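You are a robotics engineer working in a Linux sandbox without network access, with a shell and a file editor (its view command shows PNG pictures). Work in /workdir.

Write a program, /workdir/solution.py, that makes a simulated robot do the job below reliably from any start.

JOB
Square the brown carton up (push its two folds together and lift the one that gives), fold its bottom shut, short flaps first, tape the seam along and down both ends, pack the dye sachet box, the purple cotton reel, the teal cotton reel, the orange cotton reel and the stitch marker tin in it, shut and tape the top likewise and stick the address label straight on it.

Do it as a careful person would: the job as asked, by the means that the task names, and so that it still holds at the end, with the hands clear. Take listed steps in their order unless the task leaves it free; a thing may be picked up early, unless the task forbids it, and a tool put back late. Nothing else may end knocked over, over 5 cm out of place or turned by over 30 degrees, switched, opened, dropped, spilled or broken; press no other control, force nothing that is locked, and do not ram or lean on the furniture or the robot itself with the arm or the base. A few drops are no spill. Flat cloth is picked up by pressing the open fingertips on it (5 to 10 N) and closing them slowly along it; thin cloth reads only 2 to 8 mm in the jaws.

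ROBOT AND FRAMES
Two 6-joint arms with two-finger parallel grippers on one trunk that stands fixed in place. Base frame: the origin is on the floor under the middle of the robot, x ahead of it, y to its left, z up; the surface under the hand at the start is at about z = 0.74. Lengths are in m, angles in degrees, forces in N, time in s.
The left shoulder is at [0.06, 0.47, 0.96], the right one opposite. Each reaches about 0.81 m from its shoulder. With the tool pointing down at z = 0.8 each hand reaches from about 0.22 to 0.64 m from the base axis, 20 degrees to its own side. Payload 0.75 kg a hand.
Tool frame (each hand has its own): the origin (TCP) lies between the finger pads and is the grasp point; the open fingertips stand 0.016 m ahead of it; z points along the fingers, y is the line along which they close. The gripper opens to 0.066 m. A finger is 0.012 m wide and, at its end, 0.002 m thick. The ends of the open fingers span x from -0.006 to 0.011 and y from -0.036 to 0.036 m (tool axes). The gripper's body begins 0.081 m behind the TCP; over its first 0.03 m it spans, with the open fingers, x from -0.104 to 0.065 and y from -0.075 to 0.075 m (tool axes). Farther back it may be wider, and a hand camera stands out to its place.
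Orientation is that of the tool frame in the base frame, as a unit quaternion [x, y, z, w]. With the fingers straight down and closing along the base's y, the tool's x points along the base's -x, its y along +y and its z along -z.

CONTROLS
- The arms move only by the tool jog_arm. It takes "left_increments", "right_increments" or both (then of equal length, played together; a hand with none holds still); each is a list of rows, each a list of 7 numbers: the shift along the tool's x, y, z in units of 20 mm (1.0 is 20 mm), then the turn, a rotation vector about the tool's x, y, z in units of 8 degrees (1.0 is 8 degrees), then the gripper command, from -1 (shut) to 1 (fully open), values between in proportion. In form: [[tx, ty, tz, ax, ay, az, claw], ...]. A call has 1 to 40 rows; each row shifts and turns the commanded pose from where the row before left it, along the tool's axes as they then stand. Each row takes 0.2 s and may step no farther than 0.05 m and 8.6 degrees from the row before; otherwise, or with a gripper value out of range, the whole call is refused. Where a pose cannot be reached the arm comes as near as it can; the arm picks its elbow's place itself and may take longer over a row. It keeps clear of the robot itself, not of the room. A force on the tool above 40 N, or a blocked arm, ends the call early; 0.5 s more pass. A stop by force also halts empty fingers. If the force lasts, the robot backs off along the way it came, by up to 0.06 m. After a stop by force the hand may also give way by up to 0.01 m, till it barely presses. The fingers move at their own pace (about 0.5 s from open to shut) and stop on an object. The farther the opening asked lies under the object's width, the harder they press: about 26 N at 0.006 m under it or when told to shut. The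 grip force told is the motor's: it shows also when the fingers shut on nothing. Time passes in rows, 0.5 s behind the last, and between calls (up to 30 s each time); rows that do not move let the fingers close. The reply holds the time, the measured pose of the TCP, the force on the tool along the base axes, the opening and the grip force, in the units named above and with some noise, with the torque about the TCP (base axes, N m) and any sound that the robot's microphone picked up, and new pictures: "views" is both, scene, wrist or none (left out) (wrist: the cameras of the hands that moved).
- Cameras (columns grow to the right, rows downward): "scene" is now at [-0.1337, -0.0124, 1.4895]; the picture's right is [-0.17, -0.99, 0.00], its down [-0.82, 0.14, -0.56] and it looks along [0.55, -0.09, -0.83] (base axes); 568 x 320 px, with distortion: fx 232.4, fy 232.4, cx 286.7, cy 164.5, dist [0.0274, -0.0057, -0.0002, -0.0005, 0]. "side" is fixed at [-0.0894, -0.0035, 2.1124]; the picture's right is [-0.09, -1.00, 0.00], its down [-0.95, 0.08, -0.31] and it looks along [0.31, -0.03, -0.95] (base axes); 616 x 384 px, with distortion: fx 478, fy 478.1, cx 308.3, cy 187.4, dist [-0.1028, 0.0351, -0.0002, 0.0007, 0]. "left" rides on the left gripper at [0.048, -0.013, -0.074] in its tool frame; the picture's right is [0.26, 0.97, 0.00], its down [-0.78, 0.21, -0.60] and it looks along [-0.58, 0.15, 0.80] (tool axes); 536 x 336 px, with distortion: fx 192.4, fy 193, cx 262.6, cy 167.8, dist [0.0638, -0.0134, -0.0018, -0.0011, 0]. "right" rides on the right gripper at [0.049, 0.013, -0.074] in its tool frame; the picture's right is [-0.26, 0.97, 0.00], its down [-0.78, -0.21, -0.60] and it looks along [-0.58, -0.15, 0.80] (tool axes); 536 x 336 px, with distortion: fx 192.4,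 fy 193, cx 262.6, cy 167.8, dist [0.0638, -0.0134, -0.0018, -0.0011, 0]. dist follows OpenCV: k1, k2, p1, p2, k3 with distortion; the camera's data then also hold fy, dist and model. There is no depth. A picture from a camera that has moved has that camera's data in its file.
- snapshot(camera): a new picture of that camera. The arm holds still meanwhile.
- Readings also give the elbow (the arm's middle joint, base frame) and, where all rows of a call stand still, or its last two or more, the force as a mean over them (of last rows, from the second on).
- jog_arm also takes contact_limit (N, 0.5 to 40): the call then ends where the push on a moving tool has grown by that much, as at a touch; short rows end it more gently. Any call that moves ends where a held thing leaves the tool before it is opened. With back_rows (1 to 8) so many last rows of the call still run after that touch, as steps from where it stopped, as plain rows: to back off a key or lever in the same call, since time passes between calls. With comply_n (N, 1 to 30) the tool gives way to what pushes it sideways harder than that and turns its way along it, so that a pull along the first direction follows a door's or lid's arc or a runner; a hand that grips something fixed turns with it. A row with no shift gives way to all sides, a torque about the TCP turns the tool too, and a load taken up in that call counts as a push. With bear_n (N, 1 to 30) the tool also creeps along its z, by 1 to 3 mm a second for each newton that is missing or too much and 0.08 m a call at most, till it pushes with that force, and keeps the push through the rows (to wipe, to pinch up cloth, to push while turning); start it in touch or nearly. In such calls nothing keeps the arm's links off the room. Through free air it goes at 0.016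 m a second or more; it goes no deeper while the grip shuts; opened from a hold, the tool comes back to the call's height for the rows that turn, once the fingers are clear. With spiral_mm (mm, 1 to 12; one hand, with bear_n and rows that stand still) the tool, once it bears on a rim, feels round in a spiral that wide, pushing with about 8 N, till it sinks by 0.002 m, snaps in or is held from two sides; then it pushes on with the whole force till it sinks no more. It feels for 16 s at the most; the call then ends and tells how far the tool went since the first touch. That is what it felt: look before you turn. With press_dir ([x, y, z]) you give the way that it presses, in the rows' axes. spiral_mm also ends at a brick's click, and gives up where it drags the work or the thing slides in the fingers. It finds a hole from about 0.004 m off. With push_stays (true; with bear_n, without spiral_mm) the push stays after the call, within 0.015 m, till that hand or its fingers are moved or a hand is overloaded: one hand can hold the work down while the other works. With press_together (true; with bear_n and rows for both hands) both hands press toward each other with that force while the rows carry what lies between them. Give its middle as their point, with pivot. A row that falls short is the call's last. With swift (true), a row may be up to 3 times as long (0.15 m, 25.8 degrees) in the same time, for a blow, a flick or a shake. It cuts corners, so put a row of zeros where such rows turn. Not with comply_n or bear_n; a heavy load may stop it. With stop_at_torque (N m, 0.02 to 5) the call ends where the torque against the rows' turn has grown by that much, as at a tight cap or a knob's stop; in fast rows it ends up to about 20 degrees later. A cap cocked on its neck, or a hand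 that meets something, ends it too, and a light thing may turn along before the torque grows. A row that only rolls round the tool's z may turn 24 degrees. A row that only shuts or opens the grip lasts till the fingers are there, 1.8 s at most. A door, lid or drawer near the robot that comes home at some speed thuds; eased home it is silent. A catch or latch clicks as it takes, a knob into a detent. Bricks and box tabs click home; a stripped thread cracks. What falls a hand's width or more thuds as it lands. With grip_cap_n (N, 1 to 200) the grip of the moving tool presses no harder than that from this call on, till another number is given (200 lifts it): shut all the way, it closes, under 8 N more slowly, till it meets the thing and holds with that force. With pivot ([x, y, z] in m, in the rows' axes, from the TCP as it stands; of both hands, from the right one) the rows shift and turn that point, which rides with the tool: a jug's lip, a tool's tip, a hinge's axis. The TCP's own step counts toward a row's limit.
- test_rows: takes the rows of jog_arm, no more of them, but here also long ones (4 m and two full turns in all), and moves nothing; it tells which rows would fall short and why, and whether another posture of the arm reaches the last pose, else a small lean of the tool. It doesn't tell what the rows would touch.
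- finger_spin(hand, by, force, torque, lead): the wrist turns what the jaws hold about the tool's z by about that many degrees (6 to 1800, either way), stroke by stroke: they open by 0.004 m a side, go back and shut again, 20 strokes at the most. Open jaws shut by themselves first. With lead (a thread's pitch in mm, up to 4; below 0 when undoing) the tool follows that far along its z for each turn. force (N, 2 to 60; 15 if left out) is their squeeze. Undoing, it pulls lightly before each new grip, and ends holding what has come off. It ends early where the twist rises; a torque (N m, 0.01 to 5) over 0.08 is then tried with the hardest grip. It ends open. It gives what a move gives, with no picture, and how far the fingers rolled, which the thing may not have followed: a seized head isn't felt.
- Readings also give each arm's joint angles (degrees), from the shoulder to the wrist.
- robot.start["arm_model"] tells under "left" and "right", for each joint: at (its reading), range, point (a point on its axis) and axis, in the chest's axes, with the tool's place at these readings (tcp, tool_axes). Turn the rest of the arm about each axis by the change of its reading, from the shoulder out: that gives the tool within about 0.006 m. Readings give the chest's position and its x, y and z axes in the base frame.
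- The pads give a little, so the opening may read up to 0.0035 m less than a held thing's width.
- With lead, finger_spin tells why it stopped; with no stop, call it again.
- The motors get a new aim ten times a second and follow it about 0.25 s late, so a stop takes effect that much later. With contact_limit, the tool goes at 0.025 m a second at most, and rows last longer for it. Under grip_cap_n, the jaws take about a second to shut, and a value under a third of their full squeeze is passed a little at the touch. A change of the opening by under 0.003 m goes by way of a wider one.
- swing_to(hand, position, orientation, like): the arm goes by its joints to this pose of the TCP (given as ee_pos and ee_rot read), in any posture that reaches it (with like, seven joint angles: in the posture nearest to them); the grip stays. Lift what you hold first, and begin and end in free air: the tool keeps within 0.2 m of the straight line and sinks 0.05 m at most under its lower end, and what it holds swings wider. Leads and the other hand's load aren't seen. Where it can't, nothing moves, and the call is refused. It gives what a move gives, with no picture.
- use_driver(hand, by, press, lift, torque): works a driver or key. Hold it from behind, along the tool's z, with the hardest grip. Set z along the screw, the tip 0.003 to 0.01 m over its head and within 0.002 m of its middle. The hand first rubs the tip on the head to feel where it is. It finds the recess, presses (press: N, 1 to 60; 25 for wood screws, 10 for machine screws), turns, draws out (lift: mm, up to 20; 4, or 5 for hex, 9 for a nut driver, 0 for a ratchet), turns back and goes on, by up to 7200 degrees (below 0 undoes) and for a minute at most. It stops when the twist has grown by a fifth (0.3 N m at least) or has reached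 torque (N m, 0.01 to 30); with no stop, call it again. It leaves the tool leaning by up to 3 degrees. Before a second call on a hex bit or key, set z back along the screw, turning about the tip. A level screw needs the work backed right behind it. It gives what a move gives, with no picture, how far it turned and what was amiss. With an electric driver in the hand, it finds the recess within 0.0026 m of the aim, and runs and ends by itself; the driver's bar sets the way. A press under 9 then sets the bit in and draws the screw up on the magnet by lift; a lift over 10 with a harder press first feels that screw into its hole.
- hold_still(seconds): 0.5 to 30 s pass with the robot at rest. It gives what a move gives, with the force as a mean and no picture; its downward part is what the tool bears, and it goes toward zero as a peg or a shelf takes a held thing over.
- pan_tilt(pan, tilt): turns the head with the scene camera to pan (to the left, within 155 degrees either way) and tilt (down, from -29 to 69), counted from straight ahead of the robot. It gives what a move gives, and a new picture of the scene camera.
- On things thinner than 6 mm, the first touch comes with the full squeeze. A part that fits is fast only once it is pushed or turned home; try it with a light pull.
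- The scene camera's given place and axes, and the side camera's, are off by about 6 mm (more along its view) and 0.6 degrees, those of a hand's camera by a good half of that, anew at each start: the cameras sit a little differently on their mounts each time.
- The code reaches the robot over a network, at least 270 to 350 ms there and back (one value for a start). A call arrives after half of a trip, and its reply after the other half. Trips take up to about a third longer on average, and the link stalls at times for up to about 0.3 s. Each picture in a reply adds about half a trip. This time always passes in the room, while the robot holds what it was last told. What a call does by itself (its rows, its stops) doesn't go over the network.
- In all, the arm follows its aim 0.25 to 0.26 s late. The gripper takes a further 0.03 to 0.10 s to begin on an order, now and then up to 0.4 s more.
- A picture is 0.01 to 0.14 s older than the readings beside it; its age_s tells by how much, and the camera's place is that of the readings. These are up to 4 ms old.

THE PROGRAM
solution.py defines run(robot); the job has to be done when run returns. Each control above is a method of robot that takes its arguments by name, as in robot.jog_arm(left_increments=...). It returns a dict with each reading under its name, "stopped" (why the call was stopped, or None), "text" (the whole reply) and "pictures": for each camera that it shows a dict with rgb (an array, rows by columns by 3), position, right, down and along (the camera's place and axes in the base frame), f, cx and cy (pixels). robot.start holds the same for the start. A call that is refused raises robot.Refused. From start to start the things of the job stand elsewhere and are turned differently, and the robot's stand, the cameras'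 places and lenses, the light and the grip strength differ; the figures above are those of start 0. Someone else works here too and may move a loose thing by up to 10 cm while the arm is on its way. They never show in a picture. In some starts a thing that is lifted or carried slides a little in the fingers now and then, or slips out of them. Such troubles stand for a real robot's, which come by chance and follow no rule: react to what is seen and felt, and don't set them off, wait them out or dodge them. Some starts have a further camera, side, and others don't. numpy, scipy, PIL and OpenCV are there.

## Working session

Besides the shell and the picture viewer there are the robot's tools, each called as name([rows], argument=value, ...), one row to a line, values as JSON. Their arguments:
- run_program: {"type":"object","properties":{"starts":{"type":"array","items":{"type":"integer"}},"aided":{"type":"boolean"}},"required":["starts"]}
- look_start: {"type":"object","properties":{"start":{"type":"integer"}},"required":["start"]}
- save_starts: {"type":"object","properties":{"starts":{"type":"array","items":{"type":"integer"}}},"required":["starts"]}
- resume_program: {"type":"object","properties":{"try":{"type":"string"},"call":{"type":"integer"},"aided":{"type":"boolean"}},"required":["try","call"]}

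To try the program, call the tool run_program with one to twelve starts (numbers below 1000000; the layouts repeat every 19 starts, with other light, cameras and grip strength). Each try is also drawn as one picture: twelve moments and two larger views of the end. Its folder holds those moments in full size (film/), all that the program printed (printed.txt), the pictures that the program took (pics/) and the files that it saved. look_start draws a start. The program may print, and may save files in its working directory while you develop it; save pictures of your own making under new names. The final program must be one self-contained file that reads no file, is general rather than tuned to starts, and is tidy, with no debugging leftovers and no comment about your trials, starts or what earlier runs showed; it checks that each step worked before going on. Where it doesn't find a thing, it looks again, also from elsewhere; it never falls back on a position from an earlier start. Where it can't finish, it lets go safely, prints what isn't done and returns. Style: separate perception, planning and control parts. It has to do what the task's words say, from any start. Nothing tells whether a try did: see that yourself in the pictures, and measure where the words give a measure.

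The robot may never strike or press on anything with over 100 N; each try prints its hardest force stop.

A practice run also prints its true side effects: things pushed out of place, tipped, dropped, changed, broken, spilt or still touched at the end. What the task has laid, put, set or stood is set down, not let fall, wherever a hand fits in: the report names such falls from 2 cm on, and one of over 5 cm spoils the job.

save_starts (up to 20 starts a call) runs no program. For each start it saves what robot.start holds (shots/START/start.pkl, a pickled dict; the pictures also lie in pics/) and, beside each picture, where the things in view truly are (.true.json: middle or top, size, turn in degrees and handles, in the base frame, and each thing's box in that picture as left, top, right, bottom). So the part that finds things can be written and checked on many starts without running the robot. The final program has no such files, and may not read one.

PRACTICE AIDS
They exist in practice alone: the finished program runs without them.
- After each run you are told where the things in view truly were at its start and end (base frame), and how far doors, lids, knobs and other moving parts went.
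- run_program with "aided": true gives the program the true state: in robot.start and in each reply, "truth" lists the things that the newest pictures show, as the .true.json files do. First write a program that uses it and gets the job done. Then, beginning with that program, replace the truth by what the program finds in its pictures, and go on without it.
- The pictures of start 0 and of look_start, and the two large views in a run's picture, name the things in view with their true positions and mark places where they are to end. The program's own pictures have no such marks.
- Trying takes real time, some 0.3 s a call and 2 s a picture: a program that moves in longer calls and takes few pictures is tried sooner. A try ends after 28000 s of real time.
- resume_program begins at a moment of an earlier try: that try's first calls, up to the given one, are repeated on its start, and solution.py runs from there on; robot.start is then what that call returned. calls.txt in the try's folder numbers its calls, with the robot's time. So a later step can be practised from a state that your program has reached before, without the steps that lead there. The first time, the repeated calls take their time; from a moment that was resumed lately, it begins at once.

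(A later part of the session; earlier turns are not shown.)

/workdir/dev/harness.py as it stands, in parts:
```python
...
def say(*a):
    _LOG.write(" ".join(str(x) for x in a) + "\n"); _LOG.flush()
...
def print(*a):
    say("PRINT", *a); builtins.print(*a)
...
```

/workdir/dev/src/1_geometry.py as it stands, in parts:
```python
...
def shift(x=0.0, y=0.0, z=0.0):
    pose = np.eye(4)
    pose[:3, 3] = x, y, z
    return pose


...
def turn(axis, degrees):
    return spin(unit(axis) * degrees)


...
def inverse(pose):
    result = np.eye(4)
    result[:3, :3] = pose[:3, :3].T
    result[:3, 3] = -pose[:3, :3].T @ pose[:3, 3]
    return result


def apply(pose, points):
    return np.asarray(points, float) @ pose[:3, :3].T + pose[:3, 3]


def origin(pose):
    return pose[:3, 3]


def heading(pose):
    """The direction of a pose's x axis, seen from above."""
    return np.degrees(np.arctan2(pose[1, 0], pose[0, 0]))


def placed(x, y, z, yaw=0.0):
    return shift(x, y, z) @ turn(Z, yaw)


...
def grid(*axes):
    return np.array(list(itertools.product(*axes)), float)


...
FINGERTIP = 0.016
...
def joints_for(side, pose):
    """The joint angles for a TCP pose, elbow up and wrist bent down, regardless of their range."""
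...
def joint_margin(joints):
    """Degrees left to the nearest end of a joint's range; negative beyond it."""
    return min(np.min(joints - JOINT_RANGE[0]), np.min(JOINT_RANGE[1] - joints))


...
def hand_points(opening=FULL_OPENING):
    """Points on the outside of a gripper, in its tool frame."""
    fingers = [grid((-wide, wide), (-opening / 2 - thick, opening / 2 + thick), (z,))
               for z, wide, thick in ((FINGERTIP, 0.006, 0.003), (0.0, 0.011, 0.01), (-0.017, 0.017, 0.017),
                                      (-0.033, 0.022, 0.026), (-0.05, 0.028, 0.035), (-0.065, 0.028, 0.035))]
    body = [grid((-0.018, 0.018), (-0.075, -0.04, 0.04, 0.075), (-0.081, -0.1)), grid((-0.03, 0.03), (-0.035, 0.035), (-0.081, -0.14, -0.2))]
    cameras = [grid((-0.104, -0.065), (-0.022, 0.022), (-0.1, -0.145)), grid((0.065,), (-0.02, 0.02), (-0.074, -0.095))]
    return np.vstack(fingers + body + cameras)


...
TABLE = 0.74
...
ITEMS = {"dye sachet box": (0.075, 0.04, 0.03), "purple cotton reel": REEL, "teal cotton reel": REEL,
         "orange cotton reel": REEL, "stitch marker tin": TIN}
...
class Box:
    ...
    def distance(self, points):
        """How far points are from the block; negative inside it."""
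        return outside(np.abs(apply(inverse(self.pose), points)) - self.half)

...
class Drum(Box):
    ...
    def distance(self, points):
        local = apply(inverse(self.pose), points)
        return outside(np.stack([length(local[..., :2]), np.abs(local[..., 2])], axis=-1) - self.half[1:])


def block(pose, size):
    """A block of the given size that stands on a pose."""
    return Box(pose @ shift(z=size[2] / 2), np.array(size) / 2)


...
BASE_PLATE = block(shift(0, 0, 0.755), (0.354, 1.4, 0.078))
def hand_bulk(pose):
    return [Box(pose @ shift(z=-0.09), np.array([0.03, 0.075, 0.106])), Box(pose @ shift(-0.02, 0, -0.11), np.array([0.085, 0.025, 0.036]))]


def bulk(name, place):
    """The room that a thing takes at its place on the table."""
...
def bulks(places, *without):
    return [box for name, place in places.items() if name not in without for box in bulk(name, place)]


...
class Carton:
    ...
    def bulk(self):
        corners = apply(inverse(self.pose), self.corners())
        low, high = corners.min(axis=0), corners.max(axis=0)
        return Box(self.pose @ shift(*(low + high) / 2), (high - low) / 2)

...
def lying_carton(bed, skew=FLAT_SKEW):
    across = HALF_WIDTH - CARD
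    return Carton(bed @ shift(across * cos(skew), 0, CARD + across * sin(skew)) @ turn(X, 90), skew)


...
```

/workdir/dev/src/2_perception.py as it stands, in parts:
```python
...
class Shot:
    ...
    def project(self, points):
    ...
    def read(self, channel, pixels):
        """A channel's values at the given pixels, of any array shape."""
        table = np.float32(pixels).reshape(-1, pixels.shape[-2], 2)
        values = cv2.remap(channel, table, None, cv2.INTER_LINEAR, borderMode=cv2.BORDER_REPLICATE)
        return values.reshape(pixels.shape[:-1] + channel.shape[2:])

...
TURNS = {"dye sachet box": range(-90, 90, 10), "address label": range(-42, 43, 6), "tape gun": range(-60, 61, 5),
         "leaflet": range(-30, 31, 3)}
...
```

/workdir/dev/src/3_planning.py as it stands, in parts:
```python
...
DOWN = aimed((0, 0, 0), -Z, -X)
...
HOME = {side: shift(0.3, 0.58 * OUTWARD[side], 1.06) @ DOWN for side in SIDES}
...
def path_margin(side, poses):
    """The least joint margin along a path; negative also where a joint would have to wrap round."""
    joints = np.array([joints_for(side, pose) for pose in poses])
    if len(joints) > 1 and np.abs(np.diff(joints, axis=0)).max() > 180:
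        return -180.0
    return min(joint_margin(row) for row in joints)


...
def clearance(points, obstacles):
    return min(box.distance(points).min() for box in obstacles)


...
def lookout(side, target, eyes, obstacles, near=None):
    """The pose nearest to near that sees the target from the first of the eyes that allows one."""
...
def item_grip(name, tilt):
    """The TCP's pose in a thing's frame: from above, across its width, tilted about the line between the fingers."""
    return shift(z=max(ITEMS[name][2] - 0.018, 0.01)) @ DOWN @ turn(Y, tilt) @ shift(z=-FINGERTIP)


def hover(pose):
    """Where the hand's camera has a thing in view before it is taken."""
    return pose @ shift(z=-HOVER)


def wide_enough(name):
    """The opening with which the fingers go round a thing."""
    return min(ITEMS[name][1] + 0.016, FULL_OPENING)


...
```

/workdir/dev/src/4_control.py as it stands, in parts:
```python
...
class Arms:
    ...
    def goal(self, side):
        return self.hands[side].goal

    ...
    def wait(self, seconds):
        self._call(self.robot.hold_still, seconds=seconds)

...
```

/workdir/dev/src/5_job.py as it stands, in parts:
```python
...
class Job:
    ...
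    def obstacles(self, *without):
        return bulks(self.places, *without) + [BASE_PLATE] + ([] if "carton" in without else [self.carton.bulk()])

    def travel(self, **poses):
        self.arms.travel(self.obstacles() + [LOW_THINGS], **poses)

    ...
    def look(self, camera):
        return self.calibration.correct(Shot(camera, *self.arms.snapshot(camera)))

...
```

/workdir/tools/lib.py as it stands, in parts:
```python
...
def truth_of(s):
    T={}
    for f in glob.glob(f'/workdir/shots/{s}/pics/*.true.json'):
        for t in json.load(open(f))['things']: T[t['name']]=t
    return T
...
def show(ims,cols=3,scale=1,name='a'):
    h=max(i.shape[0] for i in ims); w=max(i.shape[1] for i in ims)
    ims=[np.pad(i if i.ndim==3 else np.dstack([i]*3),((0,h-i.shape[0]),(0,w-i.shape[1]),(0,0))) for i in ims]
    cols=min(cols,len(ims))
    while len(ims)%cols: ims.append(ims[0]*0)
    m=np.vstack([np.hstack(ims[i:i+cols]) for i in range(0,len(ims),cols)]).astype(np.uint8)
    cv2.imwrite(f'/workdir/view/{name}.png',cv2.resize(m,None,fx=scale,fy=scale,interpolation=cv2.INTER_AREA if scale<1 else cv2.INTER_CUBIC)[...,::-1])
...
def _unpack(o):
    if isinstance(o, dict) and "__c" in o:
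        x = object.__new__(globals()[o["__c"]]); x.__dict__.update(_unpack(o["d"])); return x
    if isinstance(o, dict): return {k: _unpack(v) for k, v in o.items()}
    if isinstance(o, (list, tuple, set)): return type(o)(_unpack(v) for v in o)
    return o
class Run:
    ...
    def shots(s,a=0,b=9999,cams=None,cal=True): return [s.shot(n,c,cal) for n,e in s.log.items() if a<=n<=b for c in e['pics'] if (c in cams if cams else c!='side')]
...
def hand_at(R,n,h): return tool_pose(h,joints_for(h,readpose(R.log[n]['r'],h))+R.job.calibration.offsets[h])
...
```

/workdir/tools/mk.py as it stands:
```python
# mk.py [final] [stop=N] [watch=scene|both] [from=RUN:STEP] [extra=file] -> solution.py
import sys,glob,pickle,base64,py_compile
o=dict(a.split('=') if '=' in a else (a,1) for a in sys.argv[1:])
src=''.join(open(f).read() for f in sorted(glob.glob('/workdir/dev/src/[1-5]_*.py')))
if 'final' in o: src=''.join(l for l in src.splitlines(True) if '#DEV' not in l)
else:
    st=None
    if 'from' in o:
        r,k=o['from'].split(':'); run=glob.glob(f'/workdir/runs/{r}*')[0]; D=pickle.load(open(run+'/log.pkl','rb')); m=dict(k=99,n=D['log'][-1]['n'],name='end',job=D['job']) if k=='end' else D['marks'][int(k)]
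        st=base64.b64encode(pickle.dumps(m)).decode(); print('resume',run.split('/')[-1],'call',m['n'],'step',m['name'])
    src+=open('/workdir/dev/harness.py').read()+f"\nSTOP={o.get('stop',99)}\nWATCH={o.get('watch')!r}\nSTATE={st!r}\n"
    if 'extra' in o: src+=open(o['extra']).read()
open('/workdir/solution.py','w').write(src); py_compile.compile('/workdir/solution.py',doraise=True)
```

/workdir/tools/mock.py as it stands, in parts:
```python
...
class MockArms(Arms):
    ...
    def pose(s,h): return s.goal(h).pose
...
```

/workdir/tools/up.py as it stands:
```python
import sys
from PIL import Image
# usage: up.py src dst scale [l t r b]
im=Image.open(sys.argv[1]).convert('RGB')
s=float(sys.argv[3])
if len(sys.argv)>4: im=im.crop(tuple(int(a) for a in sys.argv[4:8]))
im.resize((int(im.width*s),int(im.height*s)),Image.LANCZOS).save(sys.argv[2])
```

```bash
cd /workdir; grep -v "^ *File\|^    [~a-z]" runs/063_start0/log.txt | tail -24 | cut -c1-250; cat runs/063_start0/printed.txt | tail; python3 - <<'EOF'
exec(open('/workdir/tools/lib.py').read())
R=Run('063_start0')
for n in list(R.log)[-5:-2]:
    print(R.log[n]['r']['text'][:900]); print('--')
EOF
```

```text
57 t124 pick:1904 jog_ | l [0.387 0.032 0.826] e[-3 -2  1] r0.5
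58 t125 pick:1905 jog_ | l [0.393 0.035 0.825] e[3 1 0] r0.6
59 t126 pick:1905 jog_ | l [0.389 0.033 0.827] e[-1  0  2] r0.3
60 t128 pick:1905 jog_ | l [0.391 0.034 0.823] e[ 1  0 -2] r0.5
61 t130 pick:1906 jog_ | l [0.39  0.035 0.779] e[ 0  1 -1] r0.3
62 t132 take:1871 jog_ | l [0.39  0.035 0.778] e[ 0  1 -2] r0.3 o0.0475
63 t134 take:1878 jog_ | l [0.392 0.034 0.84 ] e[2 0 0] r0.5 o0.0475
65 t139 set_down:1884 jog_ | l [0.279 0.326 0.792] e[-1  1  0] r0.2 o0.0475
66 t141 set_down:1886 jog_ | l [0.279 0.326 0.78 ] e[-1  1  0] r0.3 o0.0475
67 t144 set_down:1887 jog_ | l [0.277 0.326 0.78 ] e[-3  1  0] r0.6
68 t146 put_back:1894 jog_ | l [0.28  0.326 0.889] e[ 0  1 -1] r0.6
   pick stitch marker tin 21 1.2
71 t154 pick:1904 jog_ | l [0.526 0.067 0.809] e[-2 -1  2] r0.4
72 t155 pick:1905 jog_ | l [0.529 0.068 0.807] e[1 1 0] r0.3
73 t158 pick:1906 jog_ | l [0.534 0.048 0.772] e[ 3 -4  7] r1.9
74 t160 take:1871 jog_ | l [0.538 0.051 0.771] e[ 6 -1  6] r1.7 o0.0469
75 t162 take:1878 jog_ | l [0.533 0.051 0.827] e[ 1 -1  3] r0.7 o0.0000
    TEXT stopped in row 7 (left hand): the held thing left the tool; the commanded pose is now the measured one
76 t163 take:1878 swin | l [0.533 0.051 0.828] e[0 0 0] r0.2 o0.0000
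77 t164 take:1878 swin | r [ 0.299 -0.575  1.066] e[0 0 0] r0.0
EXC Traceback (most recent call last):
                                          ~~~~~~~^^^^^^
<run_path>.Stopped: stopped in row 7 (left hand): the held thing left the tool; the commanded pose is now the measured one

time_s: 157.7
left_ee_pos: [0.5352, 0.0495, 0.7757]
left_ee_rot: [0.757, -0.624, 0.157, 0.115]
left_wrist_force: [-4.1, 5.0, 3.8]
left_wrist_torque: [0.41, 0.63, -0.23]
left_opening: 0.0658
left_grasp_force: 1.6
left_joint angles: [37.2, 59.9, 0.0, 49.3, 17.0, 54.1, 130.2]
left_elbow: [0.29, 0.295, 1.0589]
right_ee_pos: [0.3001, -0.5804, 1.065]
right_ee_rot: [-0.002, 1.0, -0.005, 0.007]
right_wrist_force: [0.2, -0.7, 0.1]
right_wrist_torque: [-0.03, -0.01, 0.03]
right_opening: 0.066
right_grasp_force: 0.1
right_joint angles: [-24.5, -18.6, 0.0, 108.3, -0.3, 89.3, -24.7]
right_elbow: [0.0241, -0.4541, 1.2631]
left joints allow a turn about the tool's z of: [300.0, -40.0]
chest position: [-0.0, -0.0, 0.96]
chest axes: [[1.0, 0.0, 0.0], [0.0, 1.0, 0.0], [0.0, 0.0, 1.0]]
head pan, tilt: [-10.1, 52.1]
--
time_s: 159.6
left_ee_pos: [0.5384, 0.0525, 0.7745]
left_ee_rot: [0.759, -0.621, 0.158, 0.114]
left_wrist_force: [5.6, -2.4, 5.5]
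left_mean force: [1.44, -0.14, 5.15]
left_wrist_torque: [0.33, 0.14, -0.18]
left_opening: 0.0469
left_grasp_force: 26.2
left_joint angles: [36.8, 60.1, 0.0, 49.1, 17.0, 54.0, 130.3]
left_elbow: [0.292, 0.296, 1.058]
right_ee_pos: [0.3001, -0.5804, 1.065]
right_ee_rot: [-0.002, 1.0, -0.005, 0.007]
right_wrist_force: [0.2, 0.0, -1.1]
right_mean force: [0.46, 0.09, 0.06]
right_wrist_torque: [0.04, -0.01, 0.03]
right_opening: 0.066
right_grasp_force: 0.0
right_joint angles: [-24.5, -18.6, 0.0, 108.3, -0.3, 89.3, -24.7]
right_elbow: [0.0241, -0.4541, 1.2631]
left joints allow a turn about the tool's z of: [300.0, -40.0]
chest position: [-0.0001, -0.0, 0.96]
chest axes: [[1.0, 0.0, 0.0001], [0.0, 1.0, 0.0], [-0.0001, 0.0, 1.0]]
head pan, tilt: [-10.1, 52.1]
--
time_s: 162.3
left_ee_pos: [0.5332, 0.0531, 0.8313]
left_ee_rot: [0.763, -0.618, 0.152, 0.118]
left_wrist_force: [8.6, -6.7, 0.6]
left_wrist_torque: [0.22, 0.23, -0.1]
left_opening: 0.0
left_grasp_force: 20.3
left_joint angles: [37.0, 54.5, 0.0, 49.0, 16.2, 60.1, 132.9]
left_elbow: [0.2828, 0.302, 1.0859]
right_ee_pos: [0.3001, -0.5804, 1.065]
right_ee_rot: [-0.002, 1.0, -0.005, 0.007]
right_wrist_force: [0.4, -0.4, -0.1]
right_wrist_torque: [0.03, 0.02, 0.03]
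right_opening: 0.066
right_grasp_force: 0.0
right_joint angles: [-24.5, -18.6, 0.0, 108.3, -0.3, 89.3, -24.7]
right_elbow: [0.0241, -0.4541, 1.2631]
left joints allow a turn about the tool's z of: [300.0, -40.0]
chest position: [-0.0, -0.0, 0.96]
chest axes: [[1.0, 0.0, 0.0], [0.0, 1.0, 0.0], [0.0, 0.0, 1.0]]
head pan, tilt: [-10.1, 52.1]
stopped in row 7 (left hand): the held thing left the tool; the commanded pose is now the meas
--
```

```bash
cd /workdir; python3 - <<'EOF'
exec(open('/workdir/tools/lib.py').read())
T=truth_of(0)
for n in ('label feeder','address label','stitch marker tin'): print(T[n])
R=Run('063_start0')
print(R.job.places['address label'][:3,3],heading(R.job.places['address label']))
for n in (73,74):
    p=hand_at(R,n,'left'); print(apply(p,[(-0.1045,s,-0.0957) for s in (-0.021,0.021)]), origin(p))
print([ (n,e['r'].get('truth') and [t['centre'] for t in e['r']['truth'] if t['name'] in('label feeder',)]) for n,e in R.log.items() if n>68])
EOF
ls runs/063_start0/film; python3 tools/up.py runs/063_start0/film/$(ls runs/063_start0/film | tail -1) view/a.png 2 2>&1 | tail -1
```

```text
{'name': 'label feeder', 'centre': [0.504, 0.155, 0.777], 'size': [0.12, 0.118, 0.075], 'yaw': -92.0, 'tilt': 0, 'foot_top_z': [0.74, 0.815], 'box': [204, 122, 285, 201]}
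{'name': 'address label', 'centre': [0.478, 0.156, 0.815], 'size': [0.076, 0.114, 0.0], 'yaw': -92.0, 'tilt': 0, 'foot_top_z': [0.814, 0.816], 'box': [218, 127, 281, 191]}
{'name': 'stitch marker tin', 'centre': [0.533, 0.047, 0.753], 'size': [0.049, 0.049, 0.026], 'yaw': 99.0, 'tilt': 0, 'foot_top_z': [0.74, 0.766], 'box': [174, 139, 203, 165]}
[0.479  0.1565 0.74  ] -3.0000000000000004
[[0.5222 0.1811 0.8223]
 [0.4814 0.1711 0.8214]] [0.5344 0.0476 0.7719]
[[0.5243 0.184  0.8211]
 [0.4836 0.1737 0.8201]] [0.5376 0.0506 0.7707]
[(69, [[0.504, 0.155, 0.777]]), (70, [[0.504, 0.155, 0.777]]), (71, [[0.504, 0.155, 0.777]]), (72, [[0.504, 0.155, 0.777]]), (73, [[0.504, 0.155, 0.777]]), (74, [[0.5, 0.156, 0.777]]), (75, [[0.499, 0.156, 0.777]]), (76, [[0.499, 0.156, 0.777]]), (77, [[0.499, 0.156, 0.777]])]
00_0s.png
01_7s.png
02_13s.png
03_29s.png
04_44s.png
05_60s.png
06_80s.png
07_105s.png
08_119s.png
09_132s.png
10_151s.png
11_165s.png
```

View /workdir/runs/063_start0/film.png

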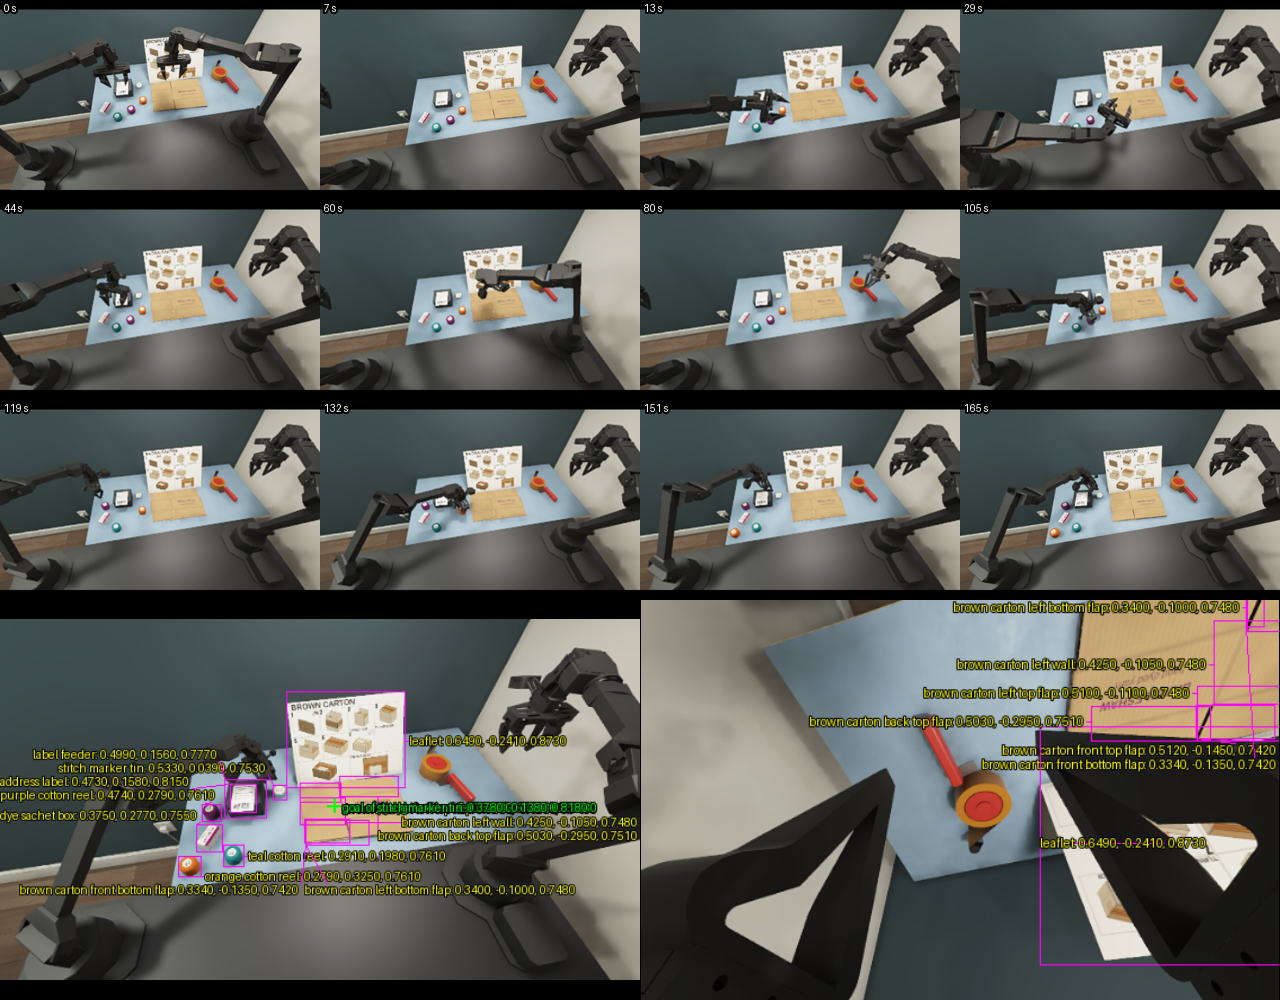

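```bash
cd /workdir; cat > dev/x6.py <<'EOF'
def extra(job):
    a = job.arms
    for yaw in (90, 0, -90):
        hand = shift(0.38, 0.04, 0.93) @ turn(Z, yaw) @ DOWN
        if joint_margin(joints_for("left", hand)) < 0: say("skip", yaw); continue
        job.travel(left=hand)
        target = np.array([0.38, 0.04, 0.99])
        job.travel(right=lookout("right", target, [(0.38, -0.2, 1.0), (0.38, -0.22, 1.05), (0.38, -0.22, 1.1)], job.obstacles() + hand_bulk(hand), a.goal("right").pose))
        a.wait(0.6)
        job.look("right")
        job.travel(right=HOME["right"])
EOF
python3 tools/mk.py from=063_start0:1 stop=1 extra=dev/x6.py
```

```text
resume 063_start0 call 43 step clear the work place
```

resume_program(try="063_start0", call=43, aided=true)

```text
start 0: the program ran to its end; ended at 127 s after 15 calls; force stops 0; side effects: none; picture: runs/067_start0/film.png
truly, at the start (base frame, m): brown carton middle [0.423, -0.14, 0.742], turned -93.0 degrees; dye sachet box middle [0.375, 0.277, 0.755], turned 152.0 degrees; brown carton inside top [0.378, -0.138, 0.818], turned -93.0 degrees; purple cotton reel middle [0.33, 0.113, 0.761], turned -58.0 degrees; teal cotton reel middle [0.291, 0.198, 0.761], turned 88.0 degrees; orange cotton reel middle [0.391, 0.032, 0.761], turned 100.0 degrees; stitch marker tin middle [0.533, 0.047, 0.753], turned 99.0 degrees; address label middle [0.478, 0.156, 0.815], turned -92.0 degrees; brown carton left bottom flap middle [0.34, -0.1, 0.748], turned to 0.0 degrees (shut 90.0, open 0.0); brown carton front bottom flap middle [0.334, -0.135, 0.742], turned to 0.0 degrees (shut 90.0, open 0.0); brown carton left wall middle [0.425, -0.105, 0.748], turned to 2.0 degrees (shut 90.0, open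 0.0); label feeder middle [0.504, 0.155, 0.777], turned -92.0 degrees; brown carton back bottom flap middle [0.326, -0.285, 0.751], turned to 0.0 degrees (shut 90.0, open 0.0); brown carton back wall middle [0.415, -0.29, 0.751], turned to 178.0 degrees (shut 90.0, open 0.0); brown carton left top flap middle [0.51, -0.11, 0.748], turned to 0.0 degrees (shut 90.0, open 0.0); brown carton front top flap middle [0.512, -0.145, 0.742], turned to 0.0 degrees (shut 90.0, open 0.0)
truly, at the end (base frame, m): brown carton middle [0.423, -0.14, 0.742], turned -93.0 degrees; dye sachet box middle [0.375, 0.277, 0.755], turned 152.0 degrees; brown carton inside top [0.378, -0.138, 0.818], turned -93.0 degrees; purple cotton reel middle [0.33, 0.113, 0.761], turned -58.0 degrees; teal cotton reel middle [0.291, 0.198, 0.761], turned 88.0 degrees; orange cotton reel middle [0.391, 0.032, 0.761], turned 100.0 degrees; stitch marker tin middle [0.533, 0.047, 0.753], turned 99.0 degrees; address label middle [0.478, 0.156, 0.815], turned -92.0 degrees; brown carton left bottom flap middle [0.34, -0.1, 0.748], turned to 0.0 degrees (shut 90.0, open 0.0); label feeder middle [0.504, 0.155, 0.777], turned -92.0 degrees; brown carton left wall middle [0.425, -0.105, 0.748], turned to 2.0 degrees (shut 90.0, open 0.0); brown carton front bottom flap middle [0.334, -0.135, 0.742], turned to 0.0 degrees (shut 90.0, open 0.0); brown carton left top flap middle [0.51, -0.11, 0.748], turned to 0.0 degrees (shut 90.0, open 0.0); brown carton front top flap middle [0.512, -0.145, 0.742], turned to 0.0 degrees (shut 90.0, open 0.0); red tape gun middle [0.503, -0.588, 0.769], turned 9.0 degrees; brown carton back bottom flap middle [0.326, -0.285, 0.751], turned to 0.0 degrees (shut 90.0,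 open 0.0)
truly, parts that move: brown carton left bottom flap turns from 90 (shut) to 0 (open) degrees: 0 at the start, 0 to 0 on the way, 0 at the end; brown carton front bottom flap turns from 90 (shut) to 0 (open) degrees: 0 at the start, 0 to 0 on the way, 0 at the end; brown carton left wall turns from 90 (shut) to 0 (open) degrees: 2 at the start, 2 to 2 on the way, 2 at the end; brown carton back bottom flap turns from 90 (shut) to 0 (open) degrees: 0 at the start, 0 to 0 on the way, 0 at the end; brown carton back wall turns from 90 (shut) to 0 (open) degrees: 178 at the start, 178 to 178 on the way, 178 at the end; brown carton left top flap turns from 90 (shut) to 0 (open) degrees: 0 at the start, 0 to 0 on the way, 0 at the end; brown carton front top flap turns from 90 (shut) to 0 (open) degrees: 0 at the start, 0 to 0 on the way, 0 at the end; brown carton back top flap turns from 90 (shut) to 0 (open) degrees: 0 at the start, 0 to 0 on the way, 0 at the end
```

```bash
cd /workdir; cat runs/067_start0/log.txt | cut -c1-200; python3 - <<'EOF'
exec(open('/workdir/tools/lib.py').read())
R=Run('067'); ims=[]
for s in R.shots(0,999,['right']):
    H=hand_at(R,s.n,'left'); e=apply(inverse(H),s.eye); print(s.n,e)
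    # rectify onto the tool plane facing the camera
    ax=0 if abs(e[1])>abs(e[0]) else 1
    k=2500; u=np.arange(-300,300)/k; w=np.arange(-420,80)/k
    P=np.zeros((500,600,3)); P[...,ax]=u[None]; P[...,2]=w[:,None]
    P[...,1-ax]=np.sign(e[1-ax])*(0.04 if ax==0 else 0.0)
    im=cv2.remap(s.rgb,np.float32(s.project(apply(H,P))),None,cv2.INTER_CUBIC); im=np.uint8(255*(im/255.)**0.6)
    for g in range(-100,101,20): im[::6,int(300+g*k/1000)]=(255,255,0)
    for g in range(-160,21,20): im[int(420+g*k/1000),::6]=(255,255,0)
    ims.append(im)
show(ims,3,0.8)
EOF
```

```text
46 t95 extra:2267 hold
51 t108 extra:2267 hold
56 t122 extra:2267 hold
47 [ 0.2347 -0.0052 -0.0672]
52 [-0.0032 -0.2361 -0.0668]
57 [-0.2342  0.0023 -0.0695]
```

View /workdir/view/a.png

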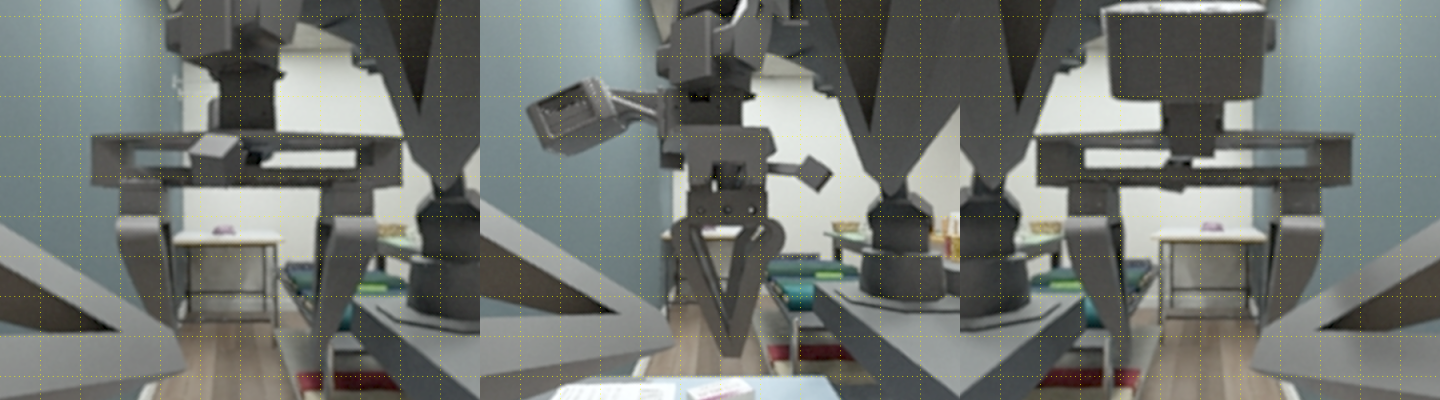

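```bash
cd /workdir; python3 - <<'EOF'
exec(open('/workdir/tools/lib.py').read())
R=Run('067'); ims=[]
for s,d in zip(R.shots(0,999,['right'])[:2],(0.02,0.05)):
    H=hand_at(R,s.n,'left'); e=apply(inverse(H),s.eye)
    ax=0 if abs(e[1])>abs(e[0]) else 1
    k=3500; u=np.arange(-350,350)/k; w=np.arange(-490,110)/k
    P=np.zeros((600,700,3)); P[...,ax]=u[None]; P[...,2]=w[:,None]
    P[...,1-ax]=np.sign(e[1-ax])*d
    im=cv2.remap(s.rgb,np.float32(s.project(apply(H,P))),None,cv2.INTER_CUBIC); im=np.uint8(255*(im/255.)**0.6).copy()
    for g in range(-80,81,20): im[::6,int(350+g*k/1000)]=(255,255,0); cv2.putText(im,str(g),(int(350+g*k/1000),595),0,0.45,(255,0,0),1)
    for g in range(-120,21,20): im[int(490+g*k/1000),::6]=(255,255,0); cv2.putText(im,str(g),(0,int(490+g*k/1000)),0,0.45,(255,0,0),1)
    for p in hand_points(): cv2.circle(im,(int(350+p[ax]*k),int(490+p[2]*k)),2,(0,255,0),-1)
    ims.append(im)
show(ims,2,1)
EOF
```

```text
(no output)
```

View /workdir/view/a.png

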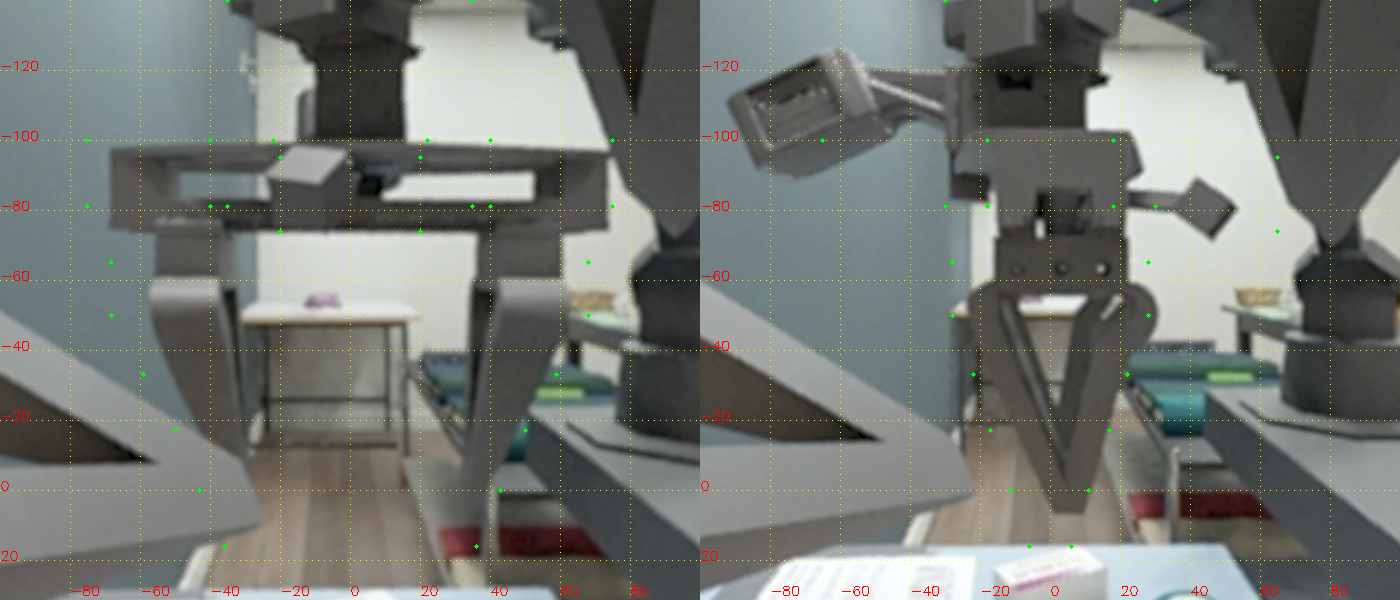

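```bash
cd /workdir; python3 - <<'EOF'
exec(open('/workdir/tools/lib.py').read())
R=Run('063_start0')
def pts(opening):
    fingers = [grid((0.0025-wide, 0.0025+wide), (-opening / 2 - thick, opening / 2 + thick), (z,))
               for z, wide, thick in ((FINGERTIP, 0.004, 0.003), (0.0, 0.009, 0.006), (-0.017, 0.015, 0.015),
                                      (-0.033, 0.022, 0.024), (-0.05, 0.028, 0.028), (-0.06, 0.025, 0.028))]
    body = [grid((-0.018, 0.022), (-0.075, -0.04, 0.04, 0.075), (-0.076, -0.1)), grid((-0.03, 0.03), (-0.035, 0.035), (-0.081, -0.14, -0.2))]
    cameras = [grid((-0.104,), (-0.022, 0.022), (-0.095, -0.12)),grid((-0.065,), (-0.022, 0.022), (-0.11, -0.135)), grid((0.065,), (-0.02, 0.02), (-0.072, -0.09))]
    return np.vstack(fingers + body + cameras)
F=block(placed(0.504,0.155,TABLE,-2),(0.118,0.12,0.075))
for n,o in ((73,0.066),(74,0.047)):
    for nm,p in (('reached',hand_at(R,n,'left')),('goal',_unpack(R.log[n]['goal']['left']).pose)):
        H=pts(o); d=F.distance(apply(p,H)); i=np.argsort(d)[:3]
        print(n,nm,[(H[j].round(3).tolist(),round(d[j]*1000,1)) for j in i])
ims=[s.rgb for s in R.shots(69,77,['left'])]; print([s.n for s in R.shots(69,77,['left'])])
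show(ims[:6],3,0.8)
EOF
```

```text
73 reached [([-0.104, 0.022, -0.095], np.float64(5.9)), ([-0.104, -0.022, -0.095], np.float64(6.9)), ([-0.03, 0.035, -0.081], np.float64(20.2))]
73 goal [([-0.104, 0.022, -0.095], np.float64(1.4)), ([-0.104, -0.022, -0.095], np.float64(1.4)), ([-0.018, -0.04, -0.076], np.float64(14.4))]
74 reached [([-0.104, 0.022, -0.095], np.float64(4.6)), ([-0.104, -0.022, -0.095], np.float64(5.6)), ([-0.02, -0.048, -0.033], np.float64(14.9))]
74 goal [([-0.104, 0.022, -0.095], np.float64(1.4)), ([-0.104, -0.022, -0.095], np.float64(1.4)), ([-0.02, -0.048, -0.033], np.float64(8.7))]
[70]
```

View /workdir/view/a.png

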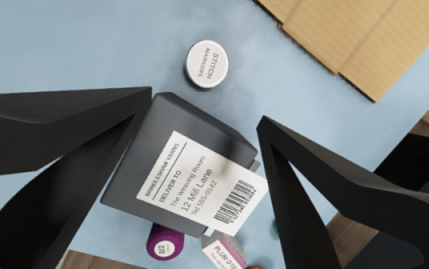

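```bash
cd /workdir; python3 - <<'EOF'
import re
p='/workdir/dev/src/1_geometry.py'; s=open(p).read()
a=s.index('    fingers = [grid((-wide, wide)'); b=s.index('    return np.vstack(fingers + body + cameras)')
s=s[:a]+'''    fingers = [grid((0.0025 - wide, 0.0025 + wide), (-opening / 2 - thick, opening / 2 + thick), (z,))
               for z, wide, thick in ((FINGERTIP, 0.006, 0.003), (0.0, 0.01, 0.008), (-0.017, 0.016, 0.016),
                                      (-0.033, 0.022, 0.024), (-0.05, 0.028, 0.029), (-0.062, 0.025, 0.029))]
    body = [grid((-0.018, 0.022), (-0.075, -0.04, 0.04, 0.075), (-0.076, -0.1)), grid((-0.03, 0.03), (-0.035, 0.035), (-0.081, -0.14, -0.2))]
    cameras = [grid((-0.104, -0.065), (-0.022, 0.022), (-0.091, -0.135)), grid((0.055, 0.065), (-0.02, 0.02), (-0.072, -0.09))]
'''+s[b:]
open(p,'w').write(s)
EOF
cat > /tmp/ease.py <<'EOF'
exec(open('/workdir/tools/lib.py').read())
L=pickle.load(open('/workdir/dev/layouts.pkl','rb'))
def room(side,pose,opening,obs):
    m=path_margin(side,[hover(pose),pose,shift(z=0.06)@pose])
    if m<3: return -1
    hand=hand_points(opening)
    passed=np.vstack([apply(step,hand) for step in (pose,pose@shift(z=-0.03),hover(pose),shift(z=0.03)@pose,shift(z=0.06)@pose)])
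    return min(clearance(passed,obs),apply(pose,hand[hand[:,2]<-0.04])[:,2].min()-TABLE-0.005)
for st in range(19):
    d=L[st]; out=[]
    for name in ITEMS:
        obs=bulks(d['places'],*ITEMS)+[BASE_PLATE,lying_carton(d['bed']).bulk()]
        obs[-1]=obs[-2]
        best={}
        for side,up in (('left',0),('left',0.008),('right',0)):
            b=(-2,)
            for tilt in (0,-12,12,-20,20,-28,28,-35,35,-45,45):
                for yaw in ((0,180) if name in TURNS else range(0,360,15)):
                    b=max(b,(room(side,shift(z=up)@d['places'][name]@turn(Z,yaw)@item_grip(name,tilt),wide_enough(name),obs),tilt))
                if b[0]>0.014: break
            best[side,up]=b
            if best['left',0][0]>0.014: break
        if best['left',0][0]<=0.014: out.append(f"{name[:6]} {origin(d['places'][name])[:2].round(2)} "+' '.join(f"{k[0][0]}{k[1]}:{v[0]*1000:.0f}@{v[1]}" for k,v in best.items()))
    print(st,' | '.join(out),flush=True)
EOF
python3 /tmp/ease.py
```

```text
0 stitch [0.53 0.05] l0:-0@20 l0.008:8@20 r0:18@-45
1 
2 
3 stitch [ 0.43 -0.1 ] l0:2@45 l0.008:3@35 r0:42@0
4 
5 
6 
7 
8 
9 dye sa [0.26 0.37] l0:12@0 l0.008:20@0 r0:-1000@45
10 
11 
12 
13 
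14 
15 
16 
17 
18 dye sa [0.24 0.27] l0:9@-28 l0.008:13@-35 r0:-1000@45
```

```bash
cd /workdir; grep -v "^ *File\|^    [~a-z]" runs/063_start15/log.txt | sed -n 1,200p | grep -v "pick:\|set_down\|put_back\|take:\|approach" | cut -c1-210 | tail -95
```

```text
PRINT Beginning anew: the dye sachet box was not where it had been.
== 2 draw the carton into reach (call 52)
53 t118 observe_carton:1854 jog_ | l [0.448 0.179 0.882] e[ 2 -2  4] r0.6 | r [ 0.303 -0.58   1.063] e[3 0 3] r0.4
      confirm 0.00024475524475524476 391 0.9898734177215189
   carton [ 0.4378 -0.1221  0.7456] -89.9 2.0 [ 0. -0. -0. -0.]
== 3 square the carton (call 57)
61 t136 square:1968 jog_ | l [0.435 0.069 0.76 ] e[-3 -5  3] r0.2 F[11 -4 -9] T0.31 | r [ 0.438 -0.287  0.845] e[0 4 3] r0.3 F[ 2 -5 -4] T0.27
   gap -0.0092
62 t145 square:1970 jog_ | l [0.436 0.039 0.862] e[ -2 -52 102] r35.3 | r [ 0.438 -0.168  0.9  ] e[  0  29 -10] r20.1
63 t149 square:1970 jog_ | l [0.439 0.088 0.767] e[ 2 -3  7] r0.6 | r [ 0.44  -0.197  0.912] e[2 1 2] r0.5
64 t151 square:1971 jog_ | l [0.439 0.107 0.813] e[ 2 -1  3] r0.4 | r [ 0.44  -0.216  0.961] e[ 2 -1  2] r0.6
65 t152 observe_carton:1854 jog_ | l [0.439 0.108 0.813] e[ 1 -1  3] r0.4 | r [ 0.44  -0.216  0.962] e[ 2 -1  2] r0.6
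      confirm 0.0012489592006661116 291 0.9448051948051948
   carton [ 0.4387 -0.0803  0.817 ] -90.3 80.4 [ 0.  0. -0.  0.]
== 4 stand it on its top (call 69)
73 t166 turn_over:1978 jog_ | l [0.44  0.049 0.846] e[1 0 2] r0.4 F[10  0 -9] T0.25 | r [ 0.44  -0.208  0.845] e[2 2 1] r0.6 F[ 8 -3 -8] T0.25
   gap -0.0024
74 t175 turn_over:1980 jog_ | l [0.34  0.129 0.979] e[20  0 97] r9.9 F[3 5 1] T0.23 | r [ 0.342 -0.13   0.978] e[22 -1 96] r9.7 F[ 4 -4  0] T0.26
75 t177 turn_over:1980 jog_ | l [0.32  0.129 0.887] e[0 0 6] r1.0 F[-6 12 13] T0.56 | r [ 0.324 -0.131  0.885] e[ 4 -2  4] r1.1 F[ -4 -12   8] T0.18
   gap 0.0018
76 t183 turn_over:1982 jog_ | l [0.321 0.173 0.927] e[ 1 -1  1] r0.3 | r [ 0.322 -0.173  0.927] e[2 1 1] r0.3
77 t184 observe_carton:1854 jog_ | l [0.321 0.174 0.927] e[1 0 1] r0.3 | r [ 0.321 -0.173  0.927] e[1 1 1] r0.3
      confirm 0.060878156510620986 107 0.8359375
      confirm 0.050405347745697625 100 0.8403361344537815
   carton [ 0.3008 -0.0039  0.8665] -77.7 79.0 [-0. -2. -2.  0.]
== 5 fold the bottom's short flaps (call 81)
85 t199 fold_short_flaps:2001 jog_ | l [0.287 0.099 0.912] e[ 1 -3  4] r0.8 o0.0583 | r [ 0.333 -0.104  0.912] e[2 3 5] r0.8 o0.0583
86 t202 fold_short_flaps:2002 jog_ | l [0.285 0.103 0.908] e[0 0 1] r0.4 o0.0076 | r [ 0.335 -0.109  0.91 ] e[ 4 -1  2] r0.5 o0.0070
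87 t208 fold_short_flaps:2005 jog_ | l [ 0.256 -0.031  0.906] e[-2 -1 -1] r0.8 o0.0076 | r [ 0.441 -0.147  0.909] e[2 1 2] r0.5 o0.0070
88 t212 fold_short_flaps:2006 jog_ | l [0.206 0.003 0.976] e[ 0 -1  2] r0.4 o0.0497 | r [ 0.493 -0.181  0.976] e[2 0 2] r0.3 o0.0502
89 t213 observe_carton:1854 jog_ | l [0.204 0.003 0.977] e[-2  0  3] r0.5 | r [ 0.493 -0.181  0.976] e[1 1 2] r0.2
      confirm 0.002549471895107442 259 0.9700374531835206
   carton [ 0.3436 -0.0893  0.8665] -32.9 86.3 [-2. 98. -0. 98.]
== 6 fold the bottom's long flaps (call 93)
97 t232 bend_long_flaps:2013 jog_ | l [ 0.361 -0.063  0.933] e[ 0 -1  2] r0.6 F[-1  2 10] T0.31 | r [ 0.331 -0.112  0.936] e[2 1 0] r0.4 F[ 2  1 10] T0.28
98 t236 bend_long_flaps:2014 jog_ | l [0.404 0.001 1.039] e[ 1 -1  3] r0.8 | r [ 0.288 -0.176  1.042] e[1 1 2] r0.4
99 t237 observe_carton:1854 jog_ | l [0.404 0.001 1.04 ] e[ 1 -1  3] r0.8 | r [ 0.288 -0.176  1.043] e[1 1 2] r0.4
      confirm 0.0008157307229950197 274 0.9681978798586572
   carton [ 0.3496 -0.09    0.8665] -32.6 86.4 [45. 98. 46. 98.]
== 7 tape the bottom (call 103)
106 t254 take_gun:2031 jog_ | r [ 0.409 -0.487  0.783] e[-1 -2  2] r0.4
107 t256 take_gun:2032 jog_ | r [ 0.409 -0.487  0.762] e[ 0 -2  1] r0.5
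112 t274 tape:2049 jog_ | l [ 0.277 -0.044  0.995] e[ 0 -1  1] r0.3
113 t277 tape:2050 jog_ | l [ 0.274 -0.044  0.935] e[-3  0  1] r0.4 F[-2  2 20] T0.11
114 t280 roll:2039 jog_ | r [ 0.51  -0.182  1.08 ] e[2 0 3] r0.4 o0.0216
   >> roller [152  13 -36] believed [148   2 -32] lean -1 []
      gun fit [-0.0033  0.     -0.0013  0.0479 -2.7543 -0.0111] [199, 48] 0.9757085020242915
118 t285 roll:2039 jog_ | r [ 0.492 -0.163  1.118] e[-9 12  5] r1.6 F[ -7  -8 -10] T0.83 o0.0230
    TEXT heard: rip, rip
   >> roller [131  17   0] believed [109   6   6] lean 0 ['rip', 'rip']
120 t295 roll:2039 jog_ | r [ 0.333 -0.068  1.133] e[-1  1  2] r0.3 F[1 0 6] T0.11 o0.0216
    TEXT heard: rip, rip, rip, rip
   >> roller [ 5 10 15] believed [-1  1 17] lean 16 ['rip', 'rip', 'rip', 'rip']
122 t297 tape:2057 jog_ | l [ 0.26  -0.034  0.998] e[ 0 -2  4] r0.4
124 t306 tape:2060 jog_ | l [ 0.38  -0.025  0.934] e[-1 -1  1] r0.4 F[ 6 -4 24] T0.34
125 t313 roll:2039 jog_ | r [0.187 0.026 1.119] e[ 0  1 -2] r0.8 F[  2 -13 -10] T0.52 o0.0216
    TEXT heard: rip, rip, rip
   >> roller [-137    3    7] believed [-142   -1   10] lean 25 ['rip', 'rip', 'rip']
127 t320 roll:2039 jog_ | r [0.135 0.067 1.014] e[13  0  2] r1.2 F[-4  3  0] T1.01 o0.0232
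    TEXT heard: rip
   >> roller [-122   11  -52] believed [-115    4  -36] lean 51 ['rip']
129 t323 roll:2039 jog_ | r [0.178 0.037 1.052] e[12 -1  7] r1.9 F[-10  19  -2] T0.98 o0.0238
    TEXT heard: snap
   >> roller [-126   10  -52] believed [-110    6  -38] lean 32 ['snap']
131 t327 roll:2039 jog_ | r [0.157 0.048 1.146] e[ 3  2 -2] r0.4 o0.0230
   >> roller [-159   18   38] believed [-148    3   49] lean 28 []
134 t334 tape:2066 jog_ | l [0.398 0.002 0.987] e[1 0 4] r0.7
140 t352 observe_carton:1854 jog_ | l [0.398 0.002 0.994] e[ 2  0 10] r1.4 | r [ 0.337 -0.497  0.842] e[2 0 2] r0.4
      confirm 0.001343956993376212 231 0.9829787234042553
   carton [ 0.3499 -0.0905  0.8665] -32.4 86.6 [90. 90. 90. 90.]
== 8 turn the carton upright (call 144)
151 t374 turn_over:1978 jog_ | l [ 0.24  -0.023  0.889] e[ 0 -2  3] r1.0 F[-5  0 -7] T0.53 | r [ 0.459 -0.157  0.892] e[0 3 6] r0.6 F[10  0 -6] T0.46
   gap -0.0021
152 t383 turn_over:1980 jog_ | l [0.337 0.126 0.981] e[ 17  -3 150] r138.1 F[1 5 1] T0.33 | r [ 0.343 -0.133  0.98 ] e[ 23  -4 149] r137.5 F[ 2 -6  0] T0.09
153 t392 turn_over:1980 jog_ | l [0.325 0.132 0.844] e[ 5  3 14] r0.8 F[2 8 3] T0.13 | r [ 0.316 -0.131  0.845] e[-4 -2 15] r1.5 F[ 1 -7  4] T0.43
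154 t393 turn_over:1980 jog_ | l [0.325 0.13  0.835] e[5 1 4] r0.9 F[1 7 7] T0.23 | r [ 0.316 -0.134  0.83 ] e[-4 -4 -1] r1.4 F[ -1 -10   4] T0.27
   gap 0.0054
155 t398 turn_over:1982 jog_ | l [0.32  0.174 0.876] e[0 0 1] r0.3 | r [ 0.318 -0.175  0.877] e[-2 -1  2] r0.8
156 t399 observe_carton:1854 jog_ | l [0.32  0.175 0.877] e[0 1 1] r0.4 | r [ 0.318 -0.175  0.878] e[-2 -1  2] r0.9
      confirm 0.0103359173126615 123 0.7192982456140351
      confirm 0.010330394514204292 129 0.7329545454545454
      confirm 0.009884046853332546 119 0.7777777777777778
   carton [ 0.3237 -0.0162  0.792 ] -95.3 92.3 [-1. -1. -3.  2.]
== 9 open the top wide (call 164)
171 t428 bend_long_flaps:2013 jog_ | l [0.19  0.005 0.865] e[ 0  3 -7] r1.2 F[3 0 8] T0.17 o0.0000 | r [ 0.453 -0.033  0.866] e[-5  2 -6] r0.7 F[-11  -6   5] T0.24 o0.0000
172 t431 bend_long_flaps:2014 jog_ | l [ 0.204 -0.     0.964] e[-2 -1 -4] r0.8 o0.0000 | r [ 0.442 -0.037  0.962] e[ 1 -4 -6] r0.9 o0.0000
173 t432 observe_carton:1854 jog_ | l [0.204 0.    0.965] e[-2 -1 -2] r1.0 | r [ 0.442 -0.037  0.962] e[ 2 -4 -6] r1.0
      confirm 0.009201252936570085 119 0.672316384180791
      confirm 0.009032605502790562 121 0.6875
      confirm 0.008439632514287093 87 0.6590909090909091
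      confirm 0.009137910304196225 89 0.6793893129770993
EXC Traceback (most recent call last):
                                          ~~~~~~~^^^^^^
<run_path>.Failure: the carton is not to be seen as it should be
```

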